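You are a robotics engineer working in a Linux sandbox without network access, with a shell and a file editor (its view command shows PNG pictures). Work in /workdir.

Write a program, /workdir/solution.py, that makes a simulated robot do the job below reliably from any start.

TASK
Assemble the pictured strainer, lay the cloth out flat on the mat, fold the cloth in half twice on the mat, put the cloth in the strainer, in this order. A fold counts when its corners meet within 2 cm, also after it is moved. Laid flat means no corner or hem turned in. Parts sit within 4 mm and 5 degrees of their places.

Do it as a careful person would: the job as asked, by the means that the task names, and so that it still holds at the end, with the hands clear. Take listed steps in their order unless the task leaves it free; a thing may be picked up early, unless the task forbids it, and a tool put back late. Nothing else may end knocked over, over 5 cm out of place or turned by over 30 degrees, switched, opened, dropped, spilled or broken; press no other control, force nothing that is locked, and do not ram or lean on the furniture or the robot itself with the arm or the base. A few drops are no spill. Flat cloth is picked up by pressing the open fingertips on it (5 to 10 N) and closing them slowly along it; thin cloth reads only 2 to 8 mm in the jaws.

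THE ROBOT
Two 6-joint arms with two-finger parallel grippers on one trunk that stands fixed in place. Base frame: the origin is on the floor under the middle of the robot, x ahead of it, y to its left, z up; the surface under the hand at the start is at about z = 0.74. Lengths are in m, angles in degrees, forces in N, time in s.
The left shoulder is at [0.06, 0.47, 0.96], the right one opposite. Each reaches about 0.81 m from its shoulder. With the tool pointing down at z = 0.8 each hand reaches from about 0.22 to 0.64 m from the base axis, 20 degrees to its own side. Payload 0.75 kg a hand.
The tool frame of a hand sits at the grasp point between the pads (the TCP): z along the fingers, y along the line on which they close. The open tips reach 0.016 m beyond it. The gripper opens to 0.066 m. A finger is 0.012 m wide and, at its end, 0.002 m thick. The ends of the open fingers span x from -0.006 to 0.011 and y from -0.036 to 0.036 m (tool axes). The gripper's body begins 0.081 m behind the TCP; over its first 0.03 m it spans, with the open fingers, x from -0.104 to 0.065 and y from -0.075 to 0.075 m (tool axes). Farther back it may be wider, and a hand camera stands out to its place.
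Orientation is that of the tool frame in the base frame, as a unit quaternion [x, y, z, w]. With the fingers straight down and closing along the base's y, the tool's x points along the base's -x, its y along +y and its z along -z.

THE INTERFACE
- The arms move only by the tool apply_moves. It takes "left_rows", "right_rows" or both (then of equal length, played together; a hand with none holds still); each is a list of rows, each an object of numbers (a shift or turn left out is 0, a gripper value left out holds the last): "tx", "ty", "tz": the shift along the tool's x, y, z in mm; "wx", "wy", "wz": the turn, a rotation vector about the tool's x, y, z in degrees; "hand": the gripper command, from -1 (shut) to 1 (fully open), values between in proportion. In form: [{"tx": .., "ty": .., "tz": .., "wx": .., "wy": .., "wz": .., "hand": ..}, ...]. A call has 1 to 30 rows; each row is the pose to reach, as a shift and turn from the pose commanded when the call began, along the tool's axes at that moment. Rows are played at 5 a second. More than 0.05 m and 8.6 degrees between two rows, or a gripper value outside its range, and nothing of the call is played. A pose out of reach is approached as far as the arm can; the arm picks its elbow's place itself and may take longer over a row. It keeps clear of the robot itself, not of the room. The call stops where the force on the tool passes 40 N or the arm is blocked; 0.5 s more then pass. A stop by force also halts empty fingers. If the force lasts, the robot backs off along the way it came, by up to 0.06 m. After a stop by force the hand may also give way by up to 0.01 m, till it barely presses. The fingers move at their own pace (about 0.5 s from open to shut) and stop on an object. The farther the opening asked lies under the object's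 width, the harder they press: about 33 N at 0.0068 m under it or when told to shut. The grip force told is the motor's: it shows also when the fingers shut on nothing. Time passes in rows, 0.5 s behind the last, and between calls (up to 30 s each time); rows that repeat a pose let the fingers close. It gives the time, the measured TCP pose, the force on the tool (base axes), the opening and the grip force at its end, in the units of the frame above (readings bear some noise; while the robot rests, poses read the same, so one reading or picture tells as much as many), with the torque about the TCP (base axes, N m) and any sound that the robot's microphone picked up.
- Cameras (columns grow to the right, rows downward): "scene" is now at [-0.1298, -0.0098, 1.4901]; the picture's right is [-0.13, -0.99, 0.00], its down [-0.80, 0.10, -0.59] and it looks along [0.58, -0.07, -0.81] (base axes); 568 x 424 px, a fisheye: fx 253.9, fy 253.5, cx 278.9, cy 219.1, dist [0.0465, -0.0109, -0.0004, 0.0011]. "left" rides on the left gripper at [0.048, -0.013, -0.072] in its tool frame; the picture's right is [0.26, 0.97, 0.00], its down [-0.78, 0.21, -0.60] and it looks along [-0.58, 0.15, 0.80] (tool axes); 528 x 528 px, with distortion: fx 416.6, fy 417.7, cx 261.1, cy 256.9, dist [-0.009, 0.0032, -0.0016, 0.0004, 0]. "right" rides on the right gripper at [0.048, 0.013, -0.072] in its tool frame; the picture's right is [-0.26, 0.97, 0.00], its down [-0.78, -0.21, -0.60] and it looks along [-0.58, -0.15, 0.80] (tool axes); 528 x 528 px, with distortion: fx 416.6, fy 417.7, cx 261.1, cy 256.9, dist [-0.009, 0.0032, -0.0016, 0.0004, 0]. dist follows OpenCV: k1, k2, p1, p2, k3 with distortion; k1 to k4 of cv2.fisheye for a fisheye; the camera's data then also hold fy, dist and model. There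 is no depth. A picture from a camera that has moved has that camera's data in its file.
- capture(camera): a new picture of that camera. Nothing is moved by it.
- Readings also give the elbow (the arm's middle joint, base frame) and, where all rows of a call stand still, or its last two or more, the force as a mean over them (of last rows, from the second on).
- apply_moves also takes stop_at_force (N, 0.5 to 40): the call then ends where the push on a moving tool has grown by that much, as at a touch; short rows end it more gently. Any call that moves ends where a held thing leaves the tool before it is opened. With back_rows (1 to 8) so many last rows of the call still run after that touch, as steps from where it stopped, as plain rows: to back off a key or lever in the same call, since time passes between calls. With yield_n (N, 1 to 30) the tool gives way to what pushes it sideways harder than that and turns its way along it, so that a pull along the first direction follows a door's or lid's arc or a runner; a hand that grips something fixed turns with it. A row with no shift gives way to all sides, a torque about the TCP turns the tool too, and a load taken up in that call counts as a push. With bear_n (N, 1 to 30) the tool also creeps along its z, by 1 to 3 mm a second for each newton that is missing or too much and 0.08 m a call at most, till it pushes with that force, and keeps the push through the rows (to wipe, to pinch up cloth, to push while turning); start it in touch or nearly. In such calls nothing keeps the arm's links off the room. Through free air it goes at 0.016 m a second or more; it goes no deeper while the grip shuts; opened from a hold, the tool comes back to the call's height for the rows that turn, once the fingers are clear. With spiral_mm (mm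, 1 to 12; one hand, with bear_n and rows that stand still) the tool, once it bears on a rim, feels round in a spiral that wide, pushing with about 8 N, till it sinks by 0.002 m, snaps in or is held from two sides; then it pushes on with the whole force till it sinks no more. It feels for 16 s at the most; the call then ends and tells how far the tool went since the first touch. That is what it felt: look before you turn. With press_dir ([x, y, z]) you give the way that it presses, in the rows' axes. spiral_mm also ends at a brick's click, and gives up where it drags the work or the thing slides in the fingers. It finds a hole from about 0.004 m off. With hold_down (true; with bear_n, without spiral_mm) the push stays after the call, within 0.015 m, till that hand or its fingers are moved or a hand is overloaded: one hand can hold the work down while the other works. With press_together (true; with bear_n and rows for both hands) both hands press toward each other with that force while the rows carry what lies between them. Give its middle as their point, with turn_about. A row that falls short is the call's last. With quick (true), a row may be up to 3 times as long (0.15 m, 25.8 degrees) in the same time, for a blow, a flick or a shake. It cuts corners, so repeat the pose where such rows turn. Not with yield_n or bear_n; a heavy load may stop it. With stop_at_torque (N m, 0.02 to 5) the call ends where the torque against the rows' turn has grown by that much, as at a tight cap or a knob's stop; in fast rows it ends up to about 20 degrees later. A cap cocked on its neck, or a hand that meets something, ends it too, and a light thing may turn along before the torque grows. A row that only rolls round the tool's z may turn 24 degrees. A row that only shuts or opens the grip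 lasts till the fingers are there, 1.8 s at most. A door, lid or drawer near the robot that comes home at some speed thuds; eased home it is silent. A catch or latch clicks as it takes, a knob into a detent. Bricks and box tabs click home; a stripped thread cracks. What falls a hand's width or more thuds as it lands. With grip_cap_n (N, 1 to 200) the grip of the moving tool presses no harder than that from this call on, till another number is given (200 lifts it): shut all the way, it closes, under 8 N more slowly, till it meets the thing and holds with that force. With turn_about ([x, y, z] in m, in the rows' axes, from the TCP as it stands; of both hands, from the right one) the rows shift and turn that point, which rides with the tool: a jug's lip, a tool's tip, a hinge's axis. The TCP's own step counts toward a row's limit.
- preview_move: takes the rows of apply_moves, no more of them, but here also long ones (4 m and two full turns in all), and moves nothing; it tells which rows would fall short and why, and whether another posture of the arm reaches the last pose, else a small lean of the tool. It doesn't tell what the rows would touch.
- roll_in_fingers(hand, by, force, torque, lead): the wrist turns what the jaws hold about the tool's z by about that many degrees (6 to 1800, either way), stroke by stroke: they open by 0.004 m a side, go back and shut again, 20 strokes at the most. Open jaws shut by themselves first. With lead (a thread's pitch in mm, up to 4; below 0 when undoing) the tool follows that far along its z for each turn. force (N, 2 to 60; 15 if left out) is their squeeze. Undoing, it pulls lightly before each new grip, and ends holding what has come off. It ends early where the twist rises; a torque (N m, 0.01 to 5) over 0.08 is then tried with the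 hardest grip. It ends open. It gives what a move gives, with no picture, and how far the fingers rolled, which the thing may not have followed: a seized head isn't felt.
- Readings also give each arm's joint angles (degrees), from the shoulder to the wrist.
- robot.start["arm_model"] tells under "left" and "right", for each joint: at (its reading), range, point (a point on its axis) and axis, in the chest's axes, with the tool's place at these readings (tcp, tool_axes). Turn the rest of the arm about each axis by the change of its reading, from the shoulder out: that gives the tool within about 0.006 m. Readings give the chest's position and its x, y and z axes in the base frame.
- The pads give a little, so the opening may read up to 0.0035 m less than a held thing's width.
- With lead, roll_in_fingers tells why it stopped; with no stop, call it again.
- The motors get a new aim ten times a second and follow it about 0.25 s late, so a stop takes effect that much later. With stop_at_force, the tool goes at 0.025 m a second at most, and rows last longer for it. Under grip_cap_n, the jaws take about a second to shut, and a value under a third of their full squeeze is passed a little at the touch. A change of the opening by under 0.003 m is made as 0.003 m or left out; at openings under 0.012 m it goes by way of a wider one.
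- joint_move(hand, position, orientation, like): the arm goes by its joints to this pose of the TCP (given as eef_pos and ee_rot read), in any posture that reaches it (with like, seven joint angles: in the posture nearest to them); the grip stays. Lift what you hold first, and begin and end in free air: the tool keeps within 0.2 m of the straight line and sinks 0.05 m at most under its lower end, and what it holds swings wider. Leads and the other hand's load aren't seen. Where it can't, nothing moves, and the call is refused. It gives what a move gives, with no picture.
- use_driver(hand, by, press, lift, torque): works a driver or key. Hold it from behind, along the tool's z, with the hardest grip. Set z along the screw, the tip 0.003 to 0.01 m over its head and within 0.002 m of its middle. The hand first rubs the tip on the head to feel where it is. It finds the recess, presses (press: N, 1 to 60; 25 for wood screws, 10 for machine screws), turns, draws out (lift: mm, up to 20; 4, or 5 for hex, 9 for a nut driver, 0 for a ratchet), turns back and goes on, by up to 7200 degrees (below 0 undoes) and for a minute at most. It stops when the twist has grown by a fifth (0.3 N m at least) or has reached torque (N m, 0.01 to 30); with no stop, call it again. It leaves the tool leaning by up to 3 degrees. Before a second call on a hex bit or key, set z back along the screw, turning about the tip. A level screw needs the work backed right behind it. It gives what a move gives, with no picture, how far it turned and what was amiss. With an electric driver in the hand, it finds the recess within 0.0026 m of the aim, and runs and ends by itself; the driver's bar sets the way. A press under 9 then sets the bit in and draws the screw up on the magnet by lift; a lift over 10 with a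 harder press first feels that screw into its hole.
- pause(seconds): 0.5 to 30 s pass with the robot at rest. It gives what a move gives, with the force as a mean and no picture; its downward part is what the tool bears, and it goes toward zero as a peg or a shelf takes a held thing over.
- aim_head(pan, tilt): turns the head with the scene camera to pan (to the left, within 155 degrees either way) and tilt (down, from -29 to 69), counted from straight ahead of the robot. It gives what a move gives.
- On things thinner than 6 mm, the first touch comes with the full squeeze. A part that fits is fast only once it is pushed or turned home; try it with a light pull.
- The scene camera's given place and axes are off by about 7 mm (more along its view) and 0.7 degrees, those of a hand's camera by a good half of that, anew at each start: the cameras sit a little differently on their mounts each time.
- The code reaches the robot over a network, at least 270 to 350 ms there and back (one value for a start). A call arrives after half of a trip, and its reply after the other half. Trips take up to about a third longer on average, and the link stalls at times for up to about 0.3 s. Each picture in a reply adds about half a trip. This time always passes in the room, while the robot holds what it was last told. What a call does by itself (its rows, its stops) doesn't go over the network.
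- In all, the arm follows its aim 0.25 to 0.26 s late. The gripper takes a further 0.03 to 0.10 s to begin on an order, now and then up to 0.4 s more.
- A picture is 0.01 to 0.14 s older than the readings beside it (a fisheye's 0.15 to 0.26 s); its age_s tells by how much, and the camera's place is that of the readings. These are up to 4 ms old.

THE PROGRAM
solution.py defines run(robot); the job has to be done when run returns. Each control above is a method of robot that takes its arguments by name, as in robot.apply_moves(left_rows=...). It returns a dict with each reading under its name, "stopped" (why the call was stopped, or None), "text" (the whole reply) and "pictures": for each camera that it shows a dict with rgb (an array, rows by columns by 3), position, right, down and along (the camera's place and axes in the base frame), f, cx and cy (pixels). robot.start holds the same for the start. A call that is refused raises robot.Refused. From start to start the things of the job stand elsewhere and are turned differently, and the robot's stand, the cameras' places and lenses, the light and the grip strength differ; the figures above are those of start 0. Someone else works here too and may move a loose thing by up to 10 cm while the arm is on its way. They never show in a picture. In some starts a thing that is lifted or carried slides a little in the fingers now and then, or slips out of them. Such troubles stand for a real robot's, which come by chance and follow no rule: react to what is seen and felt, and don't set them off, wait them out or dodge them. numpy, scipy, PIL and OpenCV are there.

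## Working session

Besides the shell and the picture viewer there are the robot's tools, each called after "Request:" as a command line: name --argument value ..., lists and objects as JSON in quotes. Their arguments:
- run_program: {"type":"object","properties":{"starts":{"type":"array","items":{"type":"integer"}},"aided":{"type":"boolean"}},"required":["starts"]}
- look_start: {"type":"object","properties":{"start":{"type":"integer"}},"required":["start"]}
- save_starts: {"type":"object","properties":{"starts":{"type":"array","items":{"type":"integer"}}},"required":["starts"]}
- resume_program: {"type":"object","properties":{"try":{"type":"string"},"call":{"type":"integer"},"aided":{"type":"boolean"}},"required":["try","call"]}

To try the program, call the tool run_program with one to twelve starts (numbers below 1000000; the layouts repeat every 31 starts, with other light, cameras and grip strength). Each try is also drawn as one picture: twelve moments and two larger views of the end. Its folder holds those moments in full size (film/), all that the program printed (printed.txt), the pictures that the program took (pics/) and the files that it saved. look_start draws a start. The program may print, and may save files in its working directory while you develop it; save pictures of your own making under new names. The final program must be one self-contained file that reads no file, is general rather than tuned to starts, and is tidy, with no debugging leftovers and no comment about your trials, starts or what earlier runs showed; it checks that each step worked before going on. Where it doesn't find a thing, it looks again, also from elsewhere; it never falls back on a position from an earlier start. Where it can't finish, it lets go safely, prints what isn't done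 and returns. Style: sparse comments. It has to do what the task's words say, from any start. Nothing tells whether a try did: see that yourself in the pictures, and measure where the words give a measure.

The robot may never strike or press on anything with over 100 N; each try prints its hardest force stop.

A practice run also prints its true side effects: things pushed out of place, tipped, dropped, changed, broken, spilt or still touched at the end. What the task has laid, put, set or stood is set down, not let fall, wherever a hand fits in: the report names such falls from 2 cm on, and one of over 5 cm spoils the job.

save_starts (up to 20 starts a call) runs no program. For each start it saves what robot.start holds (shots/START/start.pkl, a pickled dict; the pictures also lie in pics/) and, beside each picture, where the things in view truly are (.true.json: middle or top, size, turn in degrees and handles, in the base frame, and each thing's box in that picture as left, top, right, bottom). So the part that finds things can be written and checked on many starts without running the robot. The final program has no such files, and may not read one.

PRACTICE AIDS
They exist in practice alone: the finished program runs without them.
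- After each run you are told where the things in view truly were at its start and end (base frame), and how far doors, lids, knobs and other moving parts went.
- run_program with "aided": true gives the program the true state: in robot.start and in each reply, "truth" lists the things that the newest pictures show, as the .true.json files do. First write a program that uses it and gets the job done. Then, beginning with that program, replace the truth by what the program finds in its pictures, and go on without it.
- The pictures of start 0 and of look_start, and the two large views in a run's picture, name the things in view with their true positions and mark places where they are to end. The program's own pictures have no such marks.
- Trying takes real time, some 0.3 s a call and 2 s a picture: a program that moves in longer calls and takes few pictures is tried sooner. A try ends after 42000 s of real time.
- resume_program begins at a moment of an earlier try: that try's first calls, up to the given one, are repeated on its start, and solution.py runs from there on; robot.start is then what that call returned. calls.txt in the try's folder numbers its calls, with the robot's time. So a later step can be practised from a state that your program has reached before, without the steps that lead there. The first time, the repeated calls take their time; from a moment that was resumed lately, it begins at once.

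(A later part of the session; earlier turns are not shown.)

```bash
cd /workdir && grep -n "" runs/036_start2/dbg.txt | sed -n '/STEP fold_again/,$p' | cut -d: -f2- | cut -c1-260 | head -90; cat pp.py
```

```text
[392 740s p68] STEP fold_again
[392 740s p68] clamp left 55 0 [0.2742 0.1277 0.7546]
[392 740s p68] turnover left 180
[392 740s p68] clamp right 55 0 [0.2751 0.0343 0.7546]
[392 740s p68] turnover right 180
[398 752s p68] creep [([-0.8, 0.6, -0.5], np.float64(5.7)), ([-0.2, -1.1, 0.3], np.float64(6.5))]
[399 753s p68] creep [([0.3, -0.3, -1.1], np.float64(3.3)), ([-0.8, 1.0, 0.2], np.float64(4.6))]
[400 754s p68] creep [([-0.3, -0.6, 0.7], np.float64(3.3)), ([0.6, 0.6, -0.2], np.float64(2.4))]
[401 755s p68] creep [([-0.0, -0.0, -0.1], np.float64(1.6)), ([-0.4, -1.2, -0.1], np.float64(1.6))]
[402 757s p68] creep [([0.3, 1.3, 0.2], np.float64(1.1)), ([0.2, 0.7, 1.1], np.float64(2.0))]
[403 758s p68] creep [([2.2, 7.1, -0.8], np.float64(0.4)), ([1.5, -2.2, -0.4], np.float64(0.4))]
[404 759s p68] STOPPED stopped in row 1 (left hand): the force on the tool passed its limit at 51 N (the readings are from after the stop); the commanded pose is now the measured one
[408 764s p68] creep [([-0.3, 0.5, -0.1], np.float64(6.5)), ([-1.9, -0.1, 0.3], np.float64(6.8))]
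[409 765s p68] creep [([-0.1, -0.1, 1.0], np.float64(6.0)), ([-0.6, -0.1, 0.4], np.float64(5.4))]
[410 766s p68] creep [([0.0, -0.1, 1.0], np.float64(4.6)), ([0.8, -0.5, 0.5], np.float64(4.0))]
[411 767s p68] creep [([0.4, 0.4, 0.2], np.float64(2.8)), ([-0.3, -0.1, -0.0], np.float64(2.6))]
[412 768s p68] creep [([-0.1, 1.1, -1.5], np.float64(0.3)), ([0.0, 0.6, 0.3], np.float64(2.1))]
[413 769s p68] creep [([0.5, 5.2, -2.0], np.float64(0.0)), ([-0.6, -0.2, -0.4], np.float64(1.5))]
[414 770s p68] creep [([-2.7, -4.3, 1.7], np.float64(3.5)), ([0.9, -0.2, -0.3], np.float64(1.6))]
[415 771s p68] creep [([1.0, -0.6, 1.5], np.float64(3.4)), ([-0.6, -0.7, 0.3], np.float64(2.2))]
[416 772s p68] creep [([-0.6, -0.4, 0.1], np.float64(2.7)), ([0.9, 0.1, 0.1], np.float64(2.6))]
[417 774s p68] creep [([0.9, 0.2, 0.2], np.float64(3.5)), ([0.1, 0.9, -0.1], np.float64(3.1))]
[418 775s p68] creep [([0.2, -0.4, 0.3], np.float64(4.3)), ([0.1, -0.2, -0.2], np.float64(3.8))]
[419 776s p68] creep [([-1.1, -0.0, -0.4], np.float64(3.6)), ([-0.7, 1.1, -1.2], np.float64(2.8))]
[420 777s p68] creep [([0.7, -0.0, -0.1], np.float64(4.0)), ([0.4, 0.2, -0.4], np.float64(3.7))]
[420 777s p68] Z under held [-1, 18, 24] free [6, 2, 8] h-f [-260, -34, 6] h [-29, 85] z [1, 9, 23, -1] most 266 [65.9, 65.9]
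[422 780s p69] Z clamped held [-1, 19, 24] free [6, 2, 8] h-f [-260, -36, 15] h [-29, 84] z [1, 9, 32, 8] most 266 [2.9, 2.5]
[427 791s p70] Z laid held [-1, 30, 8] free [7, -1, 9] h-f [-4, -18, 23] h [233, 101] z [1, 10, 33, 25] most 40 [2.9, 2.5]
[429 793s p71] Z opened held [0, 31, -4] free [7, 0, 9] h-f [5, -15, 13] h [242, 102] z [1, 10, 17, 21] most 37 [15.8, 16.2]
[430 794s p71] Z left held [-1, 22, -13] free [6, -1, 8] h-f [7, -9, 13] h [245, 109] z [1, 9, 11, 24] most 32 [15.8, 16.2]
[431 797s p71] Z released held [-1, 22, -13] free [6, -1, 8] h-f [7, -9, 13] h [245, 109] z [1, 9, 11, 24] most 32 [15.8, 16.2]
[431 797s p71] DONE run True [15.8, 16.2]
[436 805s p73] Z seen held [-1, 22, -13] free [6, -1, 8] h-f [7, -9, 13] h [245, 109] z [1, 9, 11, 24] most 32 [65.9, 65.9]
[436 805s p73] folded? 1 0.2763 [140. 144. 142. 137.] 0.0113
[436 805s p73] STEP pat
[443 821s p73] pressed [('left', array([ 1.1, -1.4,  3.6, -0.3, -0.6, -0.2]), [-0.8, 0.5, 10.4], array([-0.7,  0.7,  0. ]), 0)]
[444 823s p73] pinched [('left', 0.0, array([ 0.6, -1. ,  4. ]))] [0]
[445 826s p73] DONE run True [0.0, 65.9]
[449 830s p75] Z seen held [-3, 6, -12] free [4, -1, 3] h-f [8, -1, 10] h [245, 118] z [1, 4, 6, 18] most 20 [65.5, 65.9]
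[449 830s p75] folded? 2 0.274 [141. 142. 141. 137.] 0.0055
[449 830s p75] STEP find_strainer
[451 833s p76] sieve 0.881007 0.7941 [ 0.4059 -0.2736  0.791 ] 0.2342 [{'name': 'strainer', 'centre': [0.398, -0.276, 0.809], 'size': [0.216, 0.216, 0.036], 'yaw': 90.0, 'tilt': 0, 'foot_top_z': [0.791, 0.827]}]
[451 833s p76] strainer [ 0.1 -0.2  0.   0.   0.  -0. ]
[451 833s p76] DONE run True [65.5, 65.9]
[451 833s p76] folded? 2 0.274 [141. 142. 141. 137.] 0.0055
[451 833s p76] packet errors [-141.7  -17.4   -1. ] 165.1678
[451 833s p76] STEP slide
[451 833s p76] slide left 0 [0.4664 0.1056 0.745 ] [0.3247 0.0882 0.744 ] 165.1678
[456 846s p76] drawn 0 [([-2.4, 1.6, -0.9], [-0.7, 1.1, 6.4])]
[456 846s p76] Z D held [-3, 8, -13] free [4, -1, 4] h-f [7, -2, 11] h [244, 117] z [1, 5, 7, 20] most 22 [65.5, 65.9]
[457 848s p76] drawn 1 [([-1.7, 0.3, -0.8], [-3.0, 2.3, 6.4])]
[457 848s p76] Z D held [-6, 7, -13] free [5, 1, 4] h-f [6, 0, 11] h [219, 132] z [1, 5, 7, 20] most 22 [65.5, 65.9]
[458 849s p76] drawn 2 [([1.9, -0.6, -0.8], [2.5, -1.1, 3.4])]
[458 849s p76] Z D held [-8, 4, -13] free [4, 2, 4] h-f [6, 2, 11] h [185, 139] z [1, 5, 7, 20] most 22 [65.5, 65.9]
[459 850s p76] drawn 3 [([2.9, -0.2, -0.9], [4.0, -2.9, 3.1])]
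[459 850s p76] Z D held [-8, 2, -13] free [3, 3, 4] h-f [4, 5, 11] h [143, 136] z [1, 5, 7, 20] most 22 [65.5, 65.9]
[460 852s p76] drawn 4 [([1.9, 1.3, -0.8], [4.2, -2.6, 3.3])]
[460 852s p76] Z D held [-8, -1, -13] free [2, 4, 4] h-f [3, 6, 11] h [98, 121] z [1, 5, 7, 20] most 22 [65.5, 65.9]
[461 853s p76] drawn 5 [([1.1, 1.7, -0.8], [3.4, -2.5, 1.6])]
[461 853s p76] Z D held [-8, -3, -13] free [0, 5, 4] h-f [1, 6, 11] h [55, 95] z [1, 5, 7, 20] most 22 [65.5, 65.9]
[462 855s p76] drawn 6 [([-0.8, 0.5, -0.8], [3.9, -1.8, 2.7])]
[462 855s p76] Z D held [-6, -6, -13] free [-1, 4, 4] h-f [-2, 6, 11] h [16, 63] z [1, 5, 7, 20] most 21 [65.5, 65.9]
[463 856s p76] drawn 7 [([0.2, 0.0, -0.7], [3.5, -1.8, 1.6])]
[463 856s p76] Z D held [-3, -7, -13] free [-4, 3, 7] h-f [-5, 5, 12] h [-13, 26] z [-3, 4, 6, 19] most 24 [65.5, 65.9]
[464 858s p76] drawn 8 [([0.6, 0.0, -0.7], [2.9, -3.3, 1.5])]
[464 858s p76] Z D held [1, -8, -17] free [-5, 2, 3] h-f [-6, 3, 11] h [-35, -9] z [-3, 0, 1, 18] most 24 [65.5, 65.9]
[465 859s p76] drawn -1 [([0.5, 0.0, -0.7], [3.3, -3.2, 2.3])]
[465 859s p76] Z D held [1, -8, -17] free [-5, 2, 3] h-f [-6, 3, 11] h [-35, -9] z [-3, 0, 1, 18] most 24 [65.5, 65.9]
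[467 863s p76] DONE run True [65.5, 65.9]
[470 867s p78] Z seen held [2, -7, -14] free [-4, 2, 3] h-f [-7, 2, 10] h [-37, -9] z [-3, 0, 1, 15] most 21 [65.5, 65.9]
[470 867s p78] folded? 2 0.2764 [138. 144. 137. 147.] 0.008
[470 867s p78] packet errors [-5.  -2.5 -1. ] 2.7139
[470 867s p78] STEP lift_into_sieve
[470 867s p78] clamp right 55 0 [0.2748 0.0576 0.7546]
[470 867s p78] leans [48, 40, 36, 35, 36, 35, 36, 35, 36, 36, 36, 36, 36, 36, 36, 36]
[474 878s p78] creep [([-1.1, 0.2, -0.3], np.float64(5.9))]
[475 879s p78] creep [([1.3, -0.1, 0.9], np.float64(5.3))]
[476 880s p78] creep [([-0.4, -0.5, 0.4], np.float64(2.9))]
[477 881s p78] creep [([-0.8, 0.0, -1.0], np.float64(0.6))]
[478 882s p78] creep [([0.1, -0.1, 0.5], np.float64(1.4))]
[479 884s p78] creep [([1.9, -2.9, 0.1], np.float64(0.9))]
[480 885s p78] creep [([-0.2, 0.9, -0.1], np.float64(0.7))]
[481 886s p78] creep [([-0.7, 1.3, 0.0], np.float64(0.9))]
[482 887s p78] creep [([0.4, 0.7, 0.1], np.float64(1.7))]
[483 888s p78] creep [([0.7, 0.5, 0.6], np.float64(2.9))]
[484 889s p78] creep [([0.1, 0.3, 0.6], np.float64(3.6))]
[485 890s p78] creep [([-2.1, 0.7, -2.6], np.float64(0.5))]
[486 891s p78] creep [([0.2, 0.2, -0.6], np.float64(2.4))]
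[486 891s p78] Z under held [1, -8, -15] free [-7, 3, 5] h-f [-7, 2, 12] h [-39, 4] z [-3, 2, 4, 19] most 25 [65.5, 65.9]
[488 894s p79] Z clamped held [3, -5, -7] free [-7, 3, 3] h-f [-9, 2, 9] h [-39, 0] z [4, 7, 11, 18] most 20 [65.5, 4.0]
"""pp.py cols scale RUN_startN:p,p ... : montage of my p-numbered pictures -> v/a.png (hand pictures turned upright with -r)"""
import sys,glob,cv2,numpy as np
rot='-r' in sys.argv; a=[x for x in sys.argv[1:] if x!='-r']; cols,scale=int(a[0]),float(a[1]); ims=[]
for spec in a[2:]:
    run,ps=spec.split(':'); fs=[f for f in sorted(glob.glob(f'runs/{run}/pics/*.png')) if not f.split('/')[-1].startswith('000')]
    for p in ps.split(','):
        im=cv2.imread(fs[int(p)-1])
        if 'scene' in fs[int(p)-1]: im=cv2.resize(im[110:320,175:385],(528,528),interpolation=cv2.INTER_CUBIC)
        elif rot: im=np.ascontiguousarray(im[::-1,::-1])
        im=cv2.resize(im,None,fx=scale,fy=scale,interpolation=cv2.INTER_AREA); cv2.putText(im,f"{run.split('start')[1]}:p{p}",(4,16),0,0.55,(0,255,255),2); ims.append(im)
while len(ims)%cols: ims.append(ims[0]*0)
cv2.imwrite('v/a.png',np.vstack([np.hstack(ims[i:i+cols]) for i in range(0,len(ims),cols)]))
```

```bash
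cd /workdir && python3 pp.py 4 0.72 036_start2:62,63,65,66,67,68,69,70,71,72,74,77 && grep -h "Z under\|Z clamped\|Z laid\|Z left\|Z hung" runs/036_start{5,11,1,3,6}/dbg.txt | cut -c1-170
```

```text
[436 892s p69] Z under held [-7, 16, 16] free [-6, 3, 2] h-f [-266, -35, 4] h [-28, 107] z [1, 3, 14, -2] most 273 [65.9, 65.9]
[438 895s p70] Z clamped held [-1, 25, 15] free [-5, 2, 2] h-f [-262, -39, 16] h [-27, 103] z [1, 3, 25, 10] most 269 [2.9, 2.9]
[443 906s p71] Z laid held [-3, 22, 18] free [-5, 2, 2] h-f [-10, -21, 22] h [232, 120] z [1, 3, 33, 15] most 36 [2.9, 3.2]
[446 911s p72] Z left held [4, 10, -17] free [-4, 2, 2] h-f [-5, -11, 16] h [238, 130] z [1, 3, 10, 27] most 31 [15.7, 16.3]
[520 1041s p81] Z under held [-6, 2, -29] free [3, -3, 2] h-f [3, 3, 24] h [-40, 10] z [-3, -1, 8, 37] most 40 [65.6, 65.9]
[522 1044s p82] Z clamped held [-5, 14, -11] free [6, -4, 9] h-f [4, -2, 13] h [-39, 2] z [-3, 6, 9, 20] most 27 [65.6, 3.8]
[526 1055s p83] Z hung held [-4, 11, -15] free [12, 64, 193] h-f [7, 35, 103] h [163, -245] z [91, 284, 283, 298] most 216 [65.6, 3.8]
[528 1061s p84] Z laid held [-4, 10, -15] free [-54, -28, 10] h-f [-27, -11, 15] h [36, -370] z [59, 69, 72, 87] most 66 [65.6, 3.8]
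[531 1065s p85] Z left held [-3, 14, -4] free [-52, -27, 0] h-f [-26, -15, 5] h [38, -374] z [59, 59, 62, 66] most 62 [65.6, 15.7]
[483 932s p79] Z under held [-9, 20, 15] free [1, 0, 2] h-f [-268, -44, -3] h [-33, 76] z [8, 10, 14, -1] most 275 [65.9, 65.7]
[485 934s p80] Z clamped held [-4, 21, 19] free [2, 0, 3] h-f [-265, -40, 10] h [-31, 80] z [8, 11, 29, 10] most 270 [3.0, 3.0]
[490 946s p81] Z laid held [1, 29, 8] free [2, 0, 2] h-f [-2, -18, 18] h [239, 102] z [8, 10, 31, 23] most 35 [2.9, 2.9]
[493 950s p82] Z left held [6, 24, -12] free [1, 0, 3] h-f [7, -16, 7] h [249, 103] z [6, 9, 9, 21] most 32 [15.8, 15.8]
[562 1071s p95] Z under held [-3, -3, -17] free [-1, 1, 2] h-f [-5, 9, 9] h [-38, 29] z [-2, 0, -1, 16] most 21 [65.9, 65.9]
[564 1074s p96] Z clamped held [-5, -3, -18] free [-2, 2, 3] h-f [-5, 9, 9] h [-38, 30] z [-2, 1, 0, 18] most 23 [65.9, 0.0]
[607 1147s p105] Z under held [-4, -4, -18] free [-2, 1, 3] h-f [-5, 8, 10] h [-38, 22] z [-3, 0, -1, 17] most 23 [65.9, 65.9]
[609 1149s p106] Z clamped held [-4, 0, -13] free [-2, 2, 4] h-f [-3, 0, 10] h [-36, 13] z [-2, 2, 4, 17] most 19 [65.9, 2.5]
[653 1222s p115] Z under held [-4, -4, -15] free [-2, 1, 3] h-f [-4, 4, 10] h [-40, 14] z [-2, 1, 2, 17] most 20 [65.9, 65.9]
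[655 1224s p116] Z clamped held [-3, 1, -6] free [-2, 2, 4] h-f [-6, 1, 6] h [-39, 4] z [0, 4, 5, 11] most 12 [65.9, 3.4]
[659 1235s p117] Z hung held [-2, -1, -6] free [-3, 4, 2] h-f [-6, 3, 4] h [168, -241] z [272, 274, 274, 280] most 11 [65.9, 3.4]
[661 1241s p118] Z laid held [-2, 3, -3] free [-4, 2, 7] h-f [-6, 1, 6] h [43, -364] z [60, 67, 68, 71] most 13 [65.9, 3.6]
[664 1245s p119] Z left held [-1, -2, -9] free [-4, -4, 1] h-f [-9, 1, 5] h [39, -365] z [59, 60, 60, 69] most 14 [65.9, 15.6]
[492 893s p80] Z under held [-5, 8, 21] free [5, 1, 4] h-f [-265, -55, -1] h [-32, 54] z [7, 11, 18, -3] most 275 [65.9, 65.9]
[494 895s p81] Z clamped held [-4, 18, 12] free [5, 2, 4] h-f [-264, -47, 9] h [-33, 62] z [7, 11, 24, 12] most 271 [3.0, 7.8]
[499 907s p82] Z laid held [-1, 19, 11] free [4, 0, 4] h-f [-1, -17, 18] h [237, 89] z [8, 12, 34, 23] most 30 [3.0, 3.3]
[502 911s p83] Z left held [5, 8, -11] free [5, 0, 3] h-f [4, -7, 16] h [246, 97] z [3, 6, 15, 26] most 25 [15.5, 16.3]
[504 1015s p79] Z under held [-9, 19, 19] free [-13, -2, 2] h-f [-263, -36, 1] h [-29, 103] z [4, 6, 16, -3] most 275 [66.0, 65.7]
[506 1017s p80] Z clamped held [-9, 22, 15] free [-13, -1, 2] h-f [-263, -35, 13] h [-29, 104] z [4, 6, 26, 11] most 276 [3.0, 2.9]
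[511 1028s p81] Z laid held [4, 24, 14] free [-12, 0, 2] h-f [-5, -17, 22] h [237, 120] z [4, 6, 34, 20] most 35 [2.7, 3.0]
[514 1033s p82] Z left held [6, 18, -11] free [-12, 2, 0] h-f [-1, -2, 21] h [241, 136] z [3, 3, 19, 30] most 30 [16.4, 15.8]
[587 1155s p89] Z under held [-6, -2, -12] free [7, -6, 0] h-f [-4, -6, 15] h [-35, 3] z [-3, -3, 6, 18] most 22 [65.7, 65.8]
[589 1158s p90] Z clamped held [-7, 6, -3] free [11, -8, 1] h-f [-4, -6, 15] h [-34, -4] z [-3, -2, 11, 14] most 21 [65.7, 3.3]
[593 1169s p91] Z hung held [-6, 6, -5] free [38, 48, 192] h-f [11, 32, 111] h [172, -245] z [83, 275, 287, 292] most 218 [65.7, 3.3]
[595 1175s p92] Z laid held [-5, 6, -3] free [10, -71, -1] h-f [-8, -30, 16] h [47, -369] z [62, 61, 76, 79] most 71 [65.7, 3.3]
[598 1178s p93] Z left held [-4, -2, -13] free [8, -71, -3] h-f [-4, -35, 5] h [50, -373] z [62, 59, 59, 72] most 72 [65.7, 16.3]
[634 1154s p94] Z under held [-1, 5, 2] free [-4, 5, 8] h-f [-263, -41, 1] h [-29, 101] z [1, 9, 7, 5] most 268 [65.7, 65.6]
[636 1157s p95] Z clamped held [1, 16, 8] free [-4, 5, 8] h-f [-260, -38, 12] h [-26, 105] z [1, 9, 21, 13] most 266 [4.0, 2.5]
[641 1168s p96] Z laid held [3, 10, 14] free [-3, 5, 8] h-f [-1, -17, 22] h [239, 125] z [1, 9, 34, 20] most 34 [3.5, 2.5]
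[644 1172s p97] Z left held [3, 12, -3] free [-1, 4, 3] h-f [1, 2, 18] h [242, 144] z [1, 4, 19, 22] most 21 [16.1, 16.3]
```

View /workdir/v/a.png

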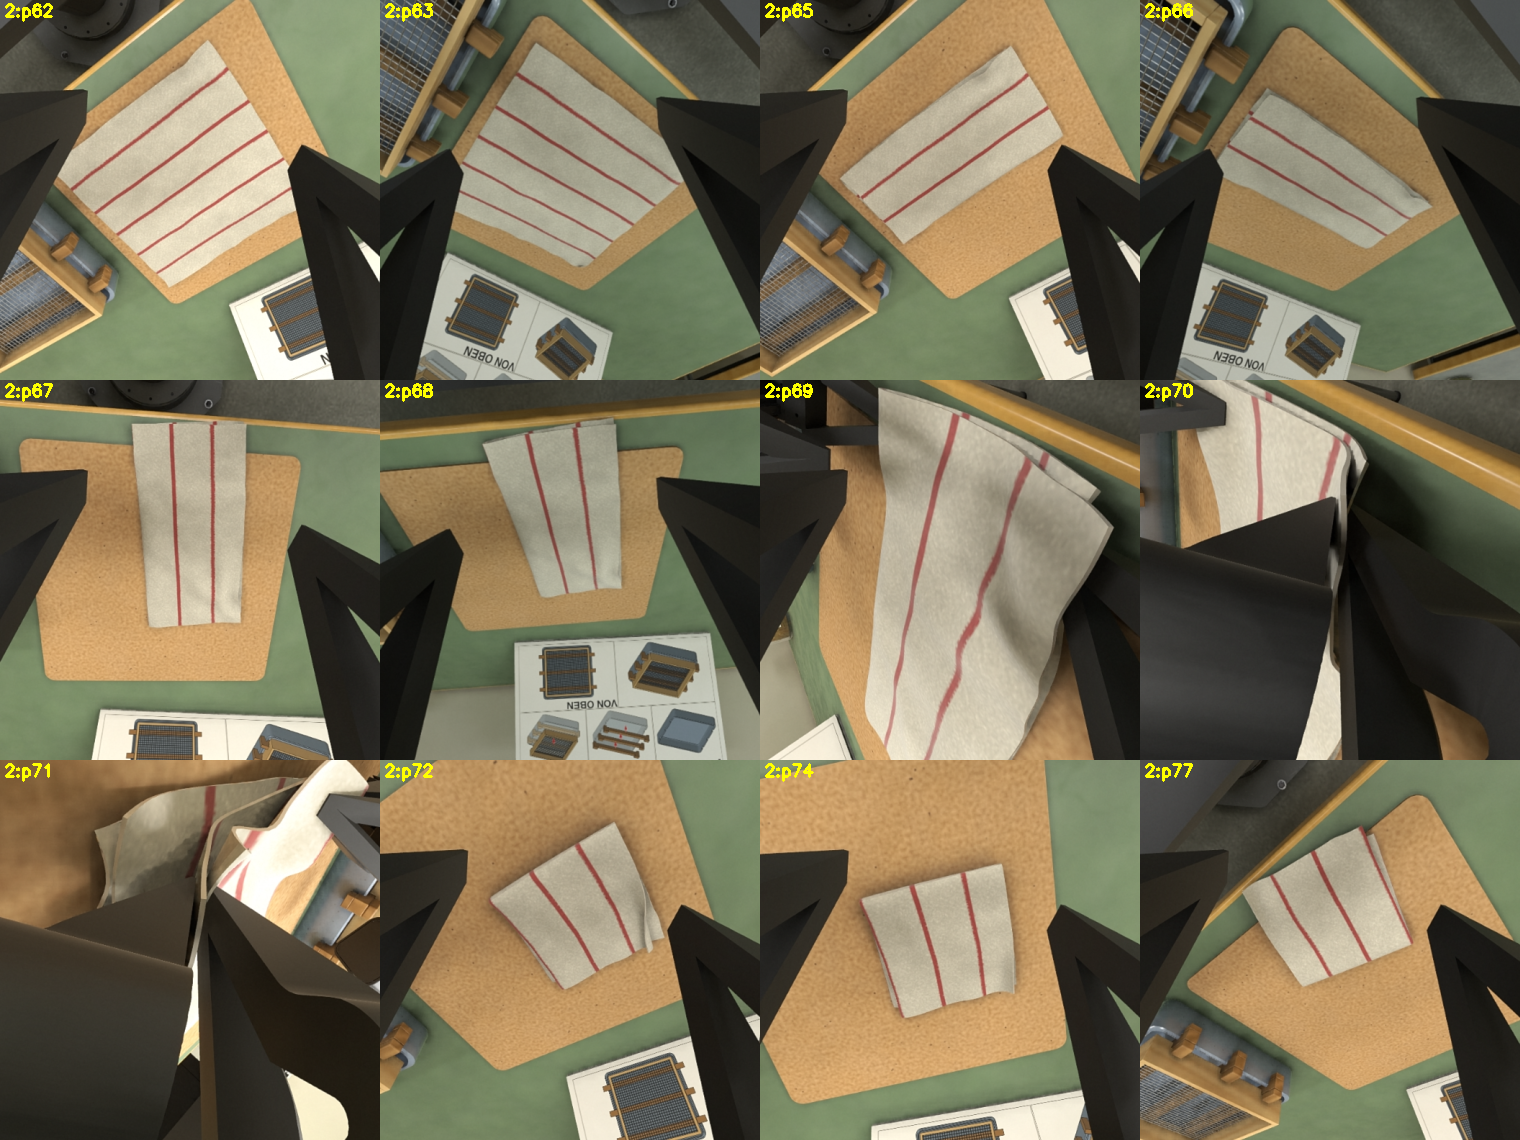

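```bash
cd /workdir && grep -n "WAY_\|marks\|BITE" exp/mat_032.py exp/mat_033.py exp/edge.py | cut -c1-220 | head -30; grep -h "Z under\|Z clamped" runs/03[234]_start*/dbg.txt | cut -c1-150 | head -70; grep -A12 "Z clamped" runs/036_start2/dbg.txt | tail -12 | cut -c1-170
```

```text
exp/mat_032.py:26:    marks = [(90, 0.062, 0, 0.16), (90, -0.038, 0, 0.145), (90, -0.038, 0, 0.085)] + [
exp/mat_032.py:29:    path = [np.array([self.edge + x, first + (last - first) * share, TABLE + z]) + toward(way) * half for way, x, share, z in marks]
exp/mat_032.py:30:    swings = wrap(90 - heading(along)) + np.array(marks)[:, 0] - 90
exp/mat_032.py:68:    marks = [(-0.02, 0.13, 0.066), (-0.012, 0.01, 0.066), (-0.008, -0.001, 0.066)] + CLAMPS[V['clamp']] + [
exp/mat_032.py:72:        poses = [sideways(arm, at(rim, TABLE + z) - [0, arm.side * inward, 0] + (opening / 2 + 0.002) * across, 0, lean, 0, skew) for inward, z, opening in marks]
exp/mat_032.py:75:            return poses, [mark[2] for mark in marks], lean, skew
exp/mat_033.py:26:    marks = [(90, 0.062, 0, 0.16), (90, -0.038, 0, 0.145), (90, -0.038, 0, 0.085)] + [
exp/mat_033.py:29:    path = [np.array([self.edge + x, first + (last - first) * share, TABLE + z]) + toward(way) * half for way, x, share, z in marks]
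exp/mat_033.py:30:    swings = wrap(90 - heading(along)) + np.array(marks)[:, 0] - 90
exp/mat_033.py:77:BITE = 0.02
exp/mat_033.py:83:    marks = [(inward, z, FULL_OPEN) for inward, z in ((-0.04, 0.13), (-0.036, 0.008), (-0.02, 0.0025), (-0.008, V['clear']), (0.006, V['clear']), (BITE, 0.003))] + [
exp/mat_033.py:84:        (BITE, 0.003 + 0.01 * s, FULL_OPEN * (1 - s)) for s in (0.25, 0.5, 0.7, 0.85, 1)]
exp/mat_033.py:87:        poses = [sideways(arm, at(rim, TABLE + z) - [0, arm.side * inward, 0] + (opening / 2 + 0.002) * across, 0, lean, 0, skew) for inward, z, opening in marks]
exp/mat_033.py:90:            return poses, [mark[2] for mark in marks], lean, skew
exp/mat_033.py:154:        away = points[-1] + [(0, arm.side * y, z) for y, z in ((-0.003, 0.005), (BITE + 0.004, 0.006), (BITE + 0.01, 0.03), (BITE + 0.01, 0.07), (BITE + 0.01, 0.11))]
exp/mat_033.py:239:    route += [path[-1] + (0, y, z) for y, z in ((0.002, 0.004), (-BITE - 0.002, 0.016), (-BITE - 0.008, 0.04), (-BITE - 0.008, 0.11))]
exp/edge.py:26:    marks = [(90, 0.062, 0, 0.16), (90, -0.038, 0, 0.145), (90, -0.038, 0, 0.085)] + [
exp/edge.py:29:    path = [np.array([self.edge + x, first + (last - first) * share, TABLE + z]) + toward(way) * half for way, x, share, z in marks]
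exp/edge.py:30:    swings = wrap(90 - heading(along)) + np.array(marks)[:, 0] - 90
exp/edge.py:64:    marks = (-0.02, 0.15, 0.066), (-0.02, 0.02, 0.066), (-0.012, -depth, 0.066), (0.85 * bite, -depth, 0.066), (0.78 * bite, -0.75 * depth, 0.058), \
exp/edge.py:68:        for inward, z, opening in marks:
exp/edge.py:74:            return poses, [mark[2] for mark in marks], pitch
exp/edge.py:118:            marks = [(0.24, 0.05, 15), (0.25, 0.12, 35), (0.24, 0.22, 45), (0.185, 0.30, 45), (0.185, 0.215, 45), (0.29, 0.205, 45), (0.4, 0.15, 45), (x + 0.215, 0.095, 45),
exp/edge.py:120:            points = np.array([(a, first[1] - arm.side * roll / 15000, TABLE + z) for a, z, roll in marks])
exp/edge.py:121:            rolls, leans = np.array(marks)[:, 2], np.full(len(marks), 45)
[160 344s p22] Z under held [-2, 2, 1] free [-6, 4, 7] h-f [-270, -12, 1] h-tip [-18, 35, -21] f [517, 76, 8] z [4, 11, 9, 8] most 274 [65.5, 66.1]
[163 348s p24] Z clamped held [-3, 1, 3] free [-6, 4, 7] h-f [-264, -12, 15] h-tip [-15, 18, 10] f [517, 76, 8] z [4, 11, 24, 21] most 268 [2.8, 2.4]
[152 332s p18] Z under held [0, 15, 15] free [6, -8, 0] h-f [-271, -27, 8] h-tip [-17, 21, -20] f [522, 138, 1] z [1, 1, 16, 1] most 275 [65.9, 65.9]
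[155 335s p20] Z clamped held [-4, 12, 10] free [6, -8, 0] h-f [-268, -26, 12] h-tip [-20, 5, 2] f [520, 139, 1] z [1, 1, 18, 8] most 273 [2.9, 2.9]
[184 439s p23] Z under held [1, 0, 2] free [-1, 1, 15] h-f [-274, 4, -12] h-tip [-13, 48, -36] f [534, 62, 10] z [2, 17, -1, -3] most 275 [66.0, 65.9]
[187 442s p25] Z clamped held [1, 0, 2] free [-1, 1, 15] h-f [-274, 4, -12] h-tip [-16, 30, -15] f [534, 62, 10] z [2, 17, -1, -3] most 275 [0.0, 0.0]
[164 345s p20] Z under held [13, -10, 21] free [4, 0, 7] h-f [-268, -1, 11] h-tip [-12, 32, -10] f [517, 120, 6] z [3, 10, 28, 7] most 277 [65.9, 65.9
[167 348s p22] Z clamped held [20, -7, 1] free [4, 0, 7] h-f [-262, 0, 15] h-tip [-8, 16, 9] f [517, 120, 6] z [3, 10, 22, 21] most 274 [2.7, 2.4]
[139 314s p17] Z under held [10, -30, 3] free [-3, 6, 8] h-f [-268, -23, 0] h-tip [-18, 22, -25] f [518, 67, 10] z [6, 14, 11, 8] most 274 [65.9, 65.6
[142 317s p19] Z clamped held [2, -1, 1] free [-3, 6, 8] h-f [-272, -6, -4] h-tip [-25, 24, -7] f [518, 67, 10] z [6, 14, 7, 6] most 274 [0.0, 0.0]
[197 446s p23] Z under held [-15, -9, -5] free [-10, 11, 4] h-f [-269, -10, 10] h-tip [-16, 17, -14] f [526, 50, 6] z [4, 8, 14, 19] most 282 [65.8, 6
[200 450s p25] Z clamped held [-21, -2, -4] free [-10, 10, 4] h-f [-255, -8, 8] h-tip [-7, 2, 1] f [525, 51, 6] z [4, 8, 12, 16] most 271 [2.6, 2.7]
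[110 229s p14] Z under held [-3, 2, 6] free [-8, 4, 14] h-f [-272, -14, -7] h-tip [-19, 21, -28] f [516, 64, 8] z [1, 15, 4, -2] most 278 [65.9, 65.9]
[113 232s p16] Z clamped held [-4, 3, 5] free [-8, 3, 14] h-f [-267, -8, 12] h-tip [-17, 12, 6] f [514, 64, 8] z [1, 15, 22, 17] most 273 [2.4, 2.4]
[152 307s p24] Z under held [7, 8, 5] free [11, 0, 2] h-f [-271, -2, 6] h-tip [-11, 31, -17] f [532, 60, 4] z [3, 5, 13, 8] most 280 [65.8, 65.8]
[154 309s p25] Z clamped held [9, 3, 6] free [11, 0, 2] h-f [-261, 0, 21] h-tip [0, 18, 12] f [532, 60, 4] z [3, 5, 28, 22] most 271 [2.6, 2.6]
[223 442s p36] Z under held [0, -5, -1] free [-14, -14, 9] h-f [8, -12, 11] h-tip [-4, -35, -11] f [262, -69, 6] z [1, 10, 16, 17] most 25 [65.8, 65.8
[225 445s p37] Z clamped held [0, -1, 0] free [-15, -13, 13] h-f [10, -12, 10] h-tip [2, -19, 15] f [267, -73, 16] z [10, 23, 26, 26] most 25 [65.8, 3
[279 546s p46] Z under held [-1, -2, -1] free [-15, -14, 11] h-f [11, -11, 11] h-tip [2, -35, -10] f [264, -70, 6] z [1, 12, 17, 18] most 25 [65.8, 66
[281 548s p47] Z clamped held [-2, 0, -1] free [-13, -12, 12] h-f [14, -10, 8] h-tip [8, -20, 16] f [268, -73, 18] z [12, 24, 26, 27] most 23 [65.8, 3
[159 316s p22] Z under held [10, -4, 6] free [4, -2, 14] h-f [-268, 32, 9] h-tip [5, 31, -10] f [539, 30, 9] z [2, 16, 21, 15] most 277 [65.8, 66.1]
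[161 318s p23] Z clamped held [9, -11, 7] free [4, -2, 14] h-f [-258, 28, 18] h-tip [14, 11, 17] f [539, 30, 9] z [2, 16, 31, 24] most 267 [1.4, 2.8]
[128 278s p14] Z under held [0, 20, 15] free [4, 1, 2] h-f [-269, -31, 2] h-tip [-17, 30, -21] f [521, 141, 6] z [5, 7, 15, 0] most 273 [65.5, 65.9]
[130 280s p15] Z clamped held [1, 25, 16] free [5, 1, 2] h-f [-266, -26, 14] h-tip [-16, 13, 7] f [522, 140, 6] z [5, 7, 28, 12] most 271 [2.9, 2.5]
[209 432s p28] Z under held [4, -3, -8] free [-5, 2, 1] h-f [11, -21, 18] h-tip [-9, -31, -11] f [254, 43, -2] z [-3, -2, 12, 20] most 32 [65.9, 65.9]
[211 435s p29] Z clamped held [0, 1, -3] free [-5, 2, 1] h-f [18, -25, 28] h-tip [-1, -21, 14] f [254, 39, -2] z [-2, -1, 25, 28] most 44 [65.9, 2.9]
[180 395s p19] Z under held [16, 4, 6] free [-16, 24, 3] h-f [-274, -1, 10] h-tip [-15, 34, -17] f [536, 61, 2] z [1, 4, 15, 9] most 290 [65.6, 66.0]
[182 397s p20] Z clamped held [18, 3, 6] free [-16, 24, 3] h-f [-270, 0, 24] h-tip [-7, 21, 15] f [536, 61, 2] z [1, 4, 30, 24] most 288 [2.2, 2.7]
[256 539s p31] Z under held [9, -4, -6] free [21, -20, 14] h-f [13, -11, 7] h-tip [10, -37, -14] f [274, -73, 7] z [0, 14, 11, 17] most 37 [66.0, 66.0
[258 542s p32] Z clamped held [4, -2, -12] free [22, -20, 3] h-f [13, -11, 6] h-tip [14, -23, 7] f [278, -77, 12] z [10, 13, 11, 23] most 34 [66.0, 1.
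[143 298s p16] Z under held [7, 4, 9] free [3, 3, 6] h-f [-271, -24, 14] h-tip [-19, 24, -7] f [518, 133, 6] z [3, 9, 24, 15] most 277 [65.7, 65.9]
[145 300s p17] Z clamped held [13, 0, 2] free [3, 2, 6] h-f [-265, -14, 19] h-tip [-11, 18, 13] f [518, 133, 6] z [3, 9, 26, 24] most 273 [2.9, 2.5]
[226 455s p30] Z under held [1, 4, -8] free [-4, 0, 7] h-f [12, -4, 2] h-tip [8, -32, -11] f [251, 22, 14] z [11, 18, 13, 21] most 15 [65.9, 65.7]
[228 457s p31] Z clamped held [-1, 0, -1] free [3, -1, 2] h-f [10, -9, 8] h-tip [12, -21, 17] f [266, 18, 19] z [18, 20, 27, 28] most 18 [65.9, 3.2]
[268 529s p38] Z under held [-1, 2, -9] free [0, 1, 2] h-f [12, -4, 8] h-tip [-3, -31, -13] f [245, 21, 6] z [5, 7, 10, 19] most 18 [65.9, 65.9]
[270 532s p39] Z clamped held [-2, -1, -1] free [0, 0, 2] h-f [11, -8, 10] h-tip [-6, -19, 13] f [245, 20, 13] z [12, 14, 23, 24] most 18 [65.9, 3.6]
[189 400s p24] Z under held [-2, 7, 8] free [-6, 4, 7] h-f [-272, -7, 6] h-tip [-18, 36, -17] f [518, 70, 6] z [2, 9, 16, 8] most 276 [66.0, 65.7]
[191 403s p25] Z clamped held [0, 7, 7] free [-6, 4, 7] h-f [-267, -8, 21] h-tip [-13, 21, 15] f [517, 70, 6] z [2, 9, 30, 23] most 271 [2.9, 2.4]
[270 562s p40] Z under held [-4, 0, 0] free [3, -1, 1] h-f [10, -12, 14] h-tip [6, -31, -8] f [253, -70, 4] z [4, 5, 19, 19] most 23 [66.0, 65.6]
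[272 564s p41] Z clamped held [-5, -1, -6] free [3, -7, 6] h-f [20, -5, 8] h-tip [12, -12, 12] f [259, -74, 15] z [12, 18, 20, 26] most 28 [66.0, 2.7]
[167 395s p22] Z under held [5, 14, 16] free [4, 8, 7] h-f [-270, 1, 0] h-tip [-10, 28, -18] f [523, 55, 10] z [7, 14, 18, 2] most 275 [65.9, 65.9]
[169 397s p23] Z clamped held [6, 6, 7] free [4, 8, 7] h-f [-263, 6, 14] h-tip [-3, 18, 13] f [523, 55, 10] z [7, 14, 28, 21] most 268 [2.7, 2.7]
[238 531s p34] Z under held [-5, -3, -5] free [-8, -21, 18] h-f [8, -13, 12] h-tip [4, -36, -7] f [260, -64, 8] z [-1, 17, 18, 23] most 33 [65.9, 65.9
[240 534s p35] Z clamped held [-6, -3, -3] free [-4, -8, 22] h-f [8, -4, 16] h-tip [15, -20, 21] f [272, -72, 16] z [5, 27, 31, 34] most 31 [65.9, 2.4
[235 484s p30] Z under held [9, 14, 10] free [-7, -7, 0] h-f [-274, -22, 1] h-tip [-17, 20, -27] f [530, 90, 1] z [1, 1, 7, -3] most 283 [65.4, 66.0]
[237 486s p31] Z clamped held [16, 12, 24] free [-8, -8, 0] h-f [-271, -24, 8] h-tip [-13, 8, -4] f [529, 91, 1] z [1, 1, 21, -3] most 284 [2.7, 2.7]
[362 706s p66] Z under held [6, 8, 1] free [9, 0, 9] h-f [-268, -43, 2] h [-38, 90] z [1, 10, 8, 7] most 279 [66.1, 66.1]
[364 708s p67] Z clamped held [8, 9, 5] free [9, 0, 9] h-f [-266, -42, 16] h [-36, 91] z [1, 10, 24, 19] most 278 [2.7, 2.7]
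[437 840s p76] Z under held [4, -3, 2] free [-8, 4, 2] h-f [-6, 9, 2] h [-36, 5] z [5, 7, 9, 7] most 17 [65.7, 65.7]
[439 842s p77] Z clamped held [5, -3, 0] free [-7, 2, 1] h-f [-6, 6, -2] h [-35, 1] z [15, 16, 14, 14] most 14 [65.7, 4.2]
[488 1028s p78] Z under held [-9, 19, 24] free [-2, -1, 2] h-f [-266, -41, 12] h [-28, 79] z [1, 3, 26, 2] most 274 [65.9, 65.9]
[490 1030s p79] Z clamped held [-5, 24, 16] free [-2, -1, 2] h-f [-262, -41, 19] h [-24, 79] z [1, 3, 29, 13] most 268 [3.2, 2.5]
--
[488 894s p79] Z clamped held [3, -5, -7] free [-7, 3, 3] h-f [-9, 2, 9] h [-39, 0] z [4, 7, 11, 18] most 20 [65.5, 4.0]
[492 904s p80] Z hung held [4, -6, -5] free [-12, 6, 1] h-f [-12, 7, 7] h [171, -250] z [279, 280, 284, 289] most 25 [65.5, 4.0]
[494 910s p81] Z laid held [5, -7, -6] free [-12, 6, 1] h-f [-13, 6, 6] h [44, -378] z [70, 71, 74, 80] most 26 [65.5, 4.0]
[496 913s p82] Z opened held [3, -11, -10] free [-20, 11, 2] h-f [-16, 10, 6] h [40, -375] z [70, 72, 72, 82] most 36 [65.5, 16.2]
[497 914s p82] Z left held [3, -10, -12] free [-21, 12, -1] h-f [-15, 9, 6] h [37, -373] z [67, 66, 67, 79] most 35 [65.5, 16.2]
[498 916s p82] Z released held [3, -10, -12] free [-21, 12, -1] h-f [-15, 9, 6] h [37, -373] z [67, 66, 67, 79] most 35 [65.5, 16.2]
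[498 916s p82] DONE run True [65.5, 16.2]
[506 927s p86] Z seen held [3, -10, -12] free [-21, 12, -1] h-f [-15, 9, 6] h [37, -373] z [67, 66, 67, 79] most 35 [65.5, 65.9]
[506 927s p86] folded? 2 0.2547 [129. 126. 144. 144.] 0.0046
[506 927s p86] in sieve 0.0971 0.2547 False
[507 930s p86] cpu 74.4725
```

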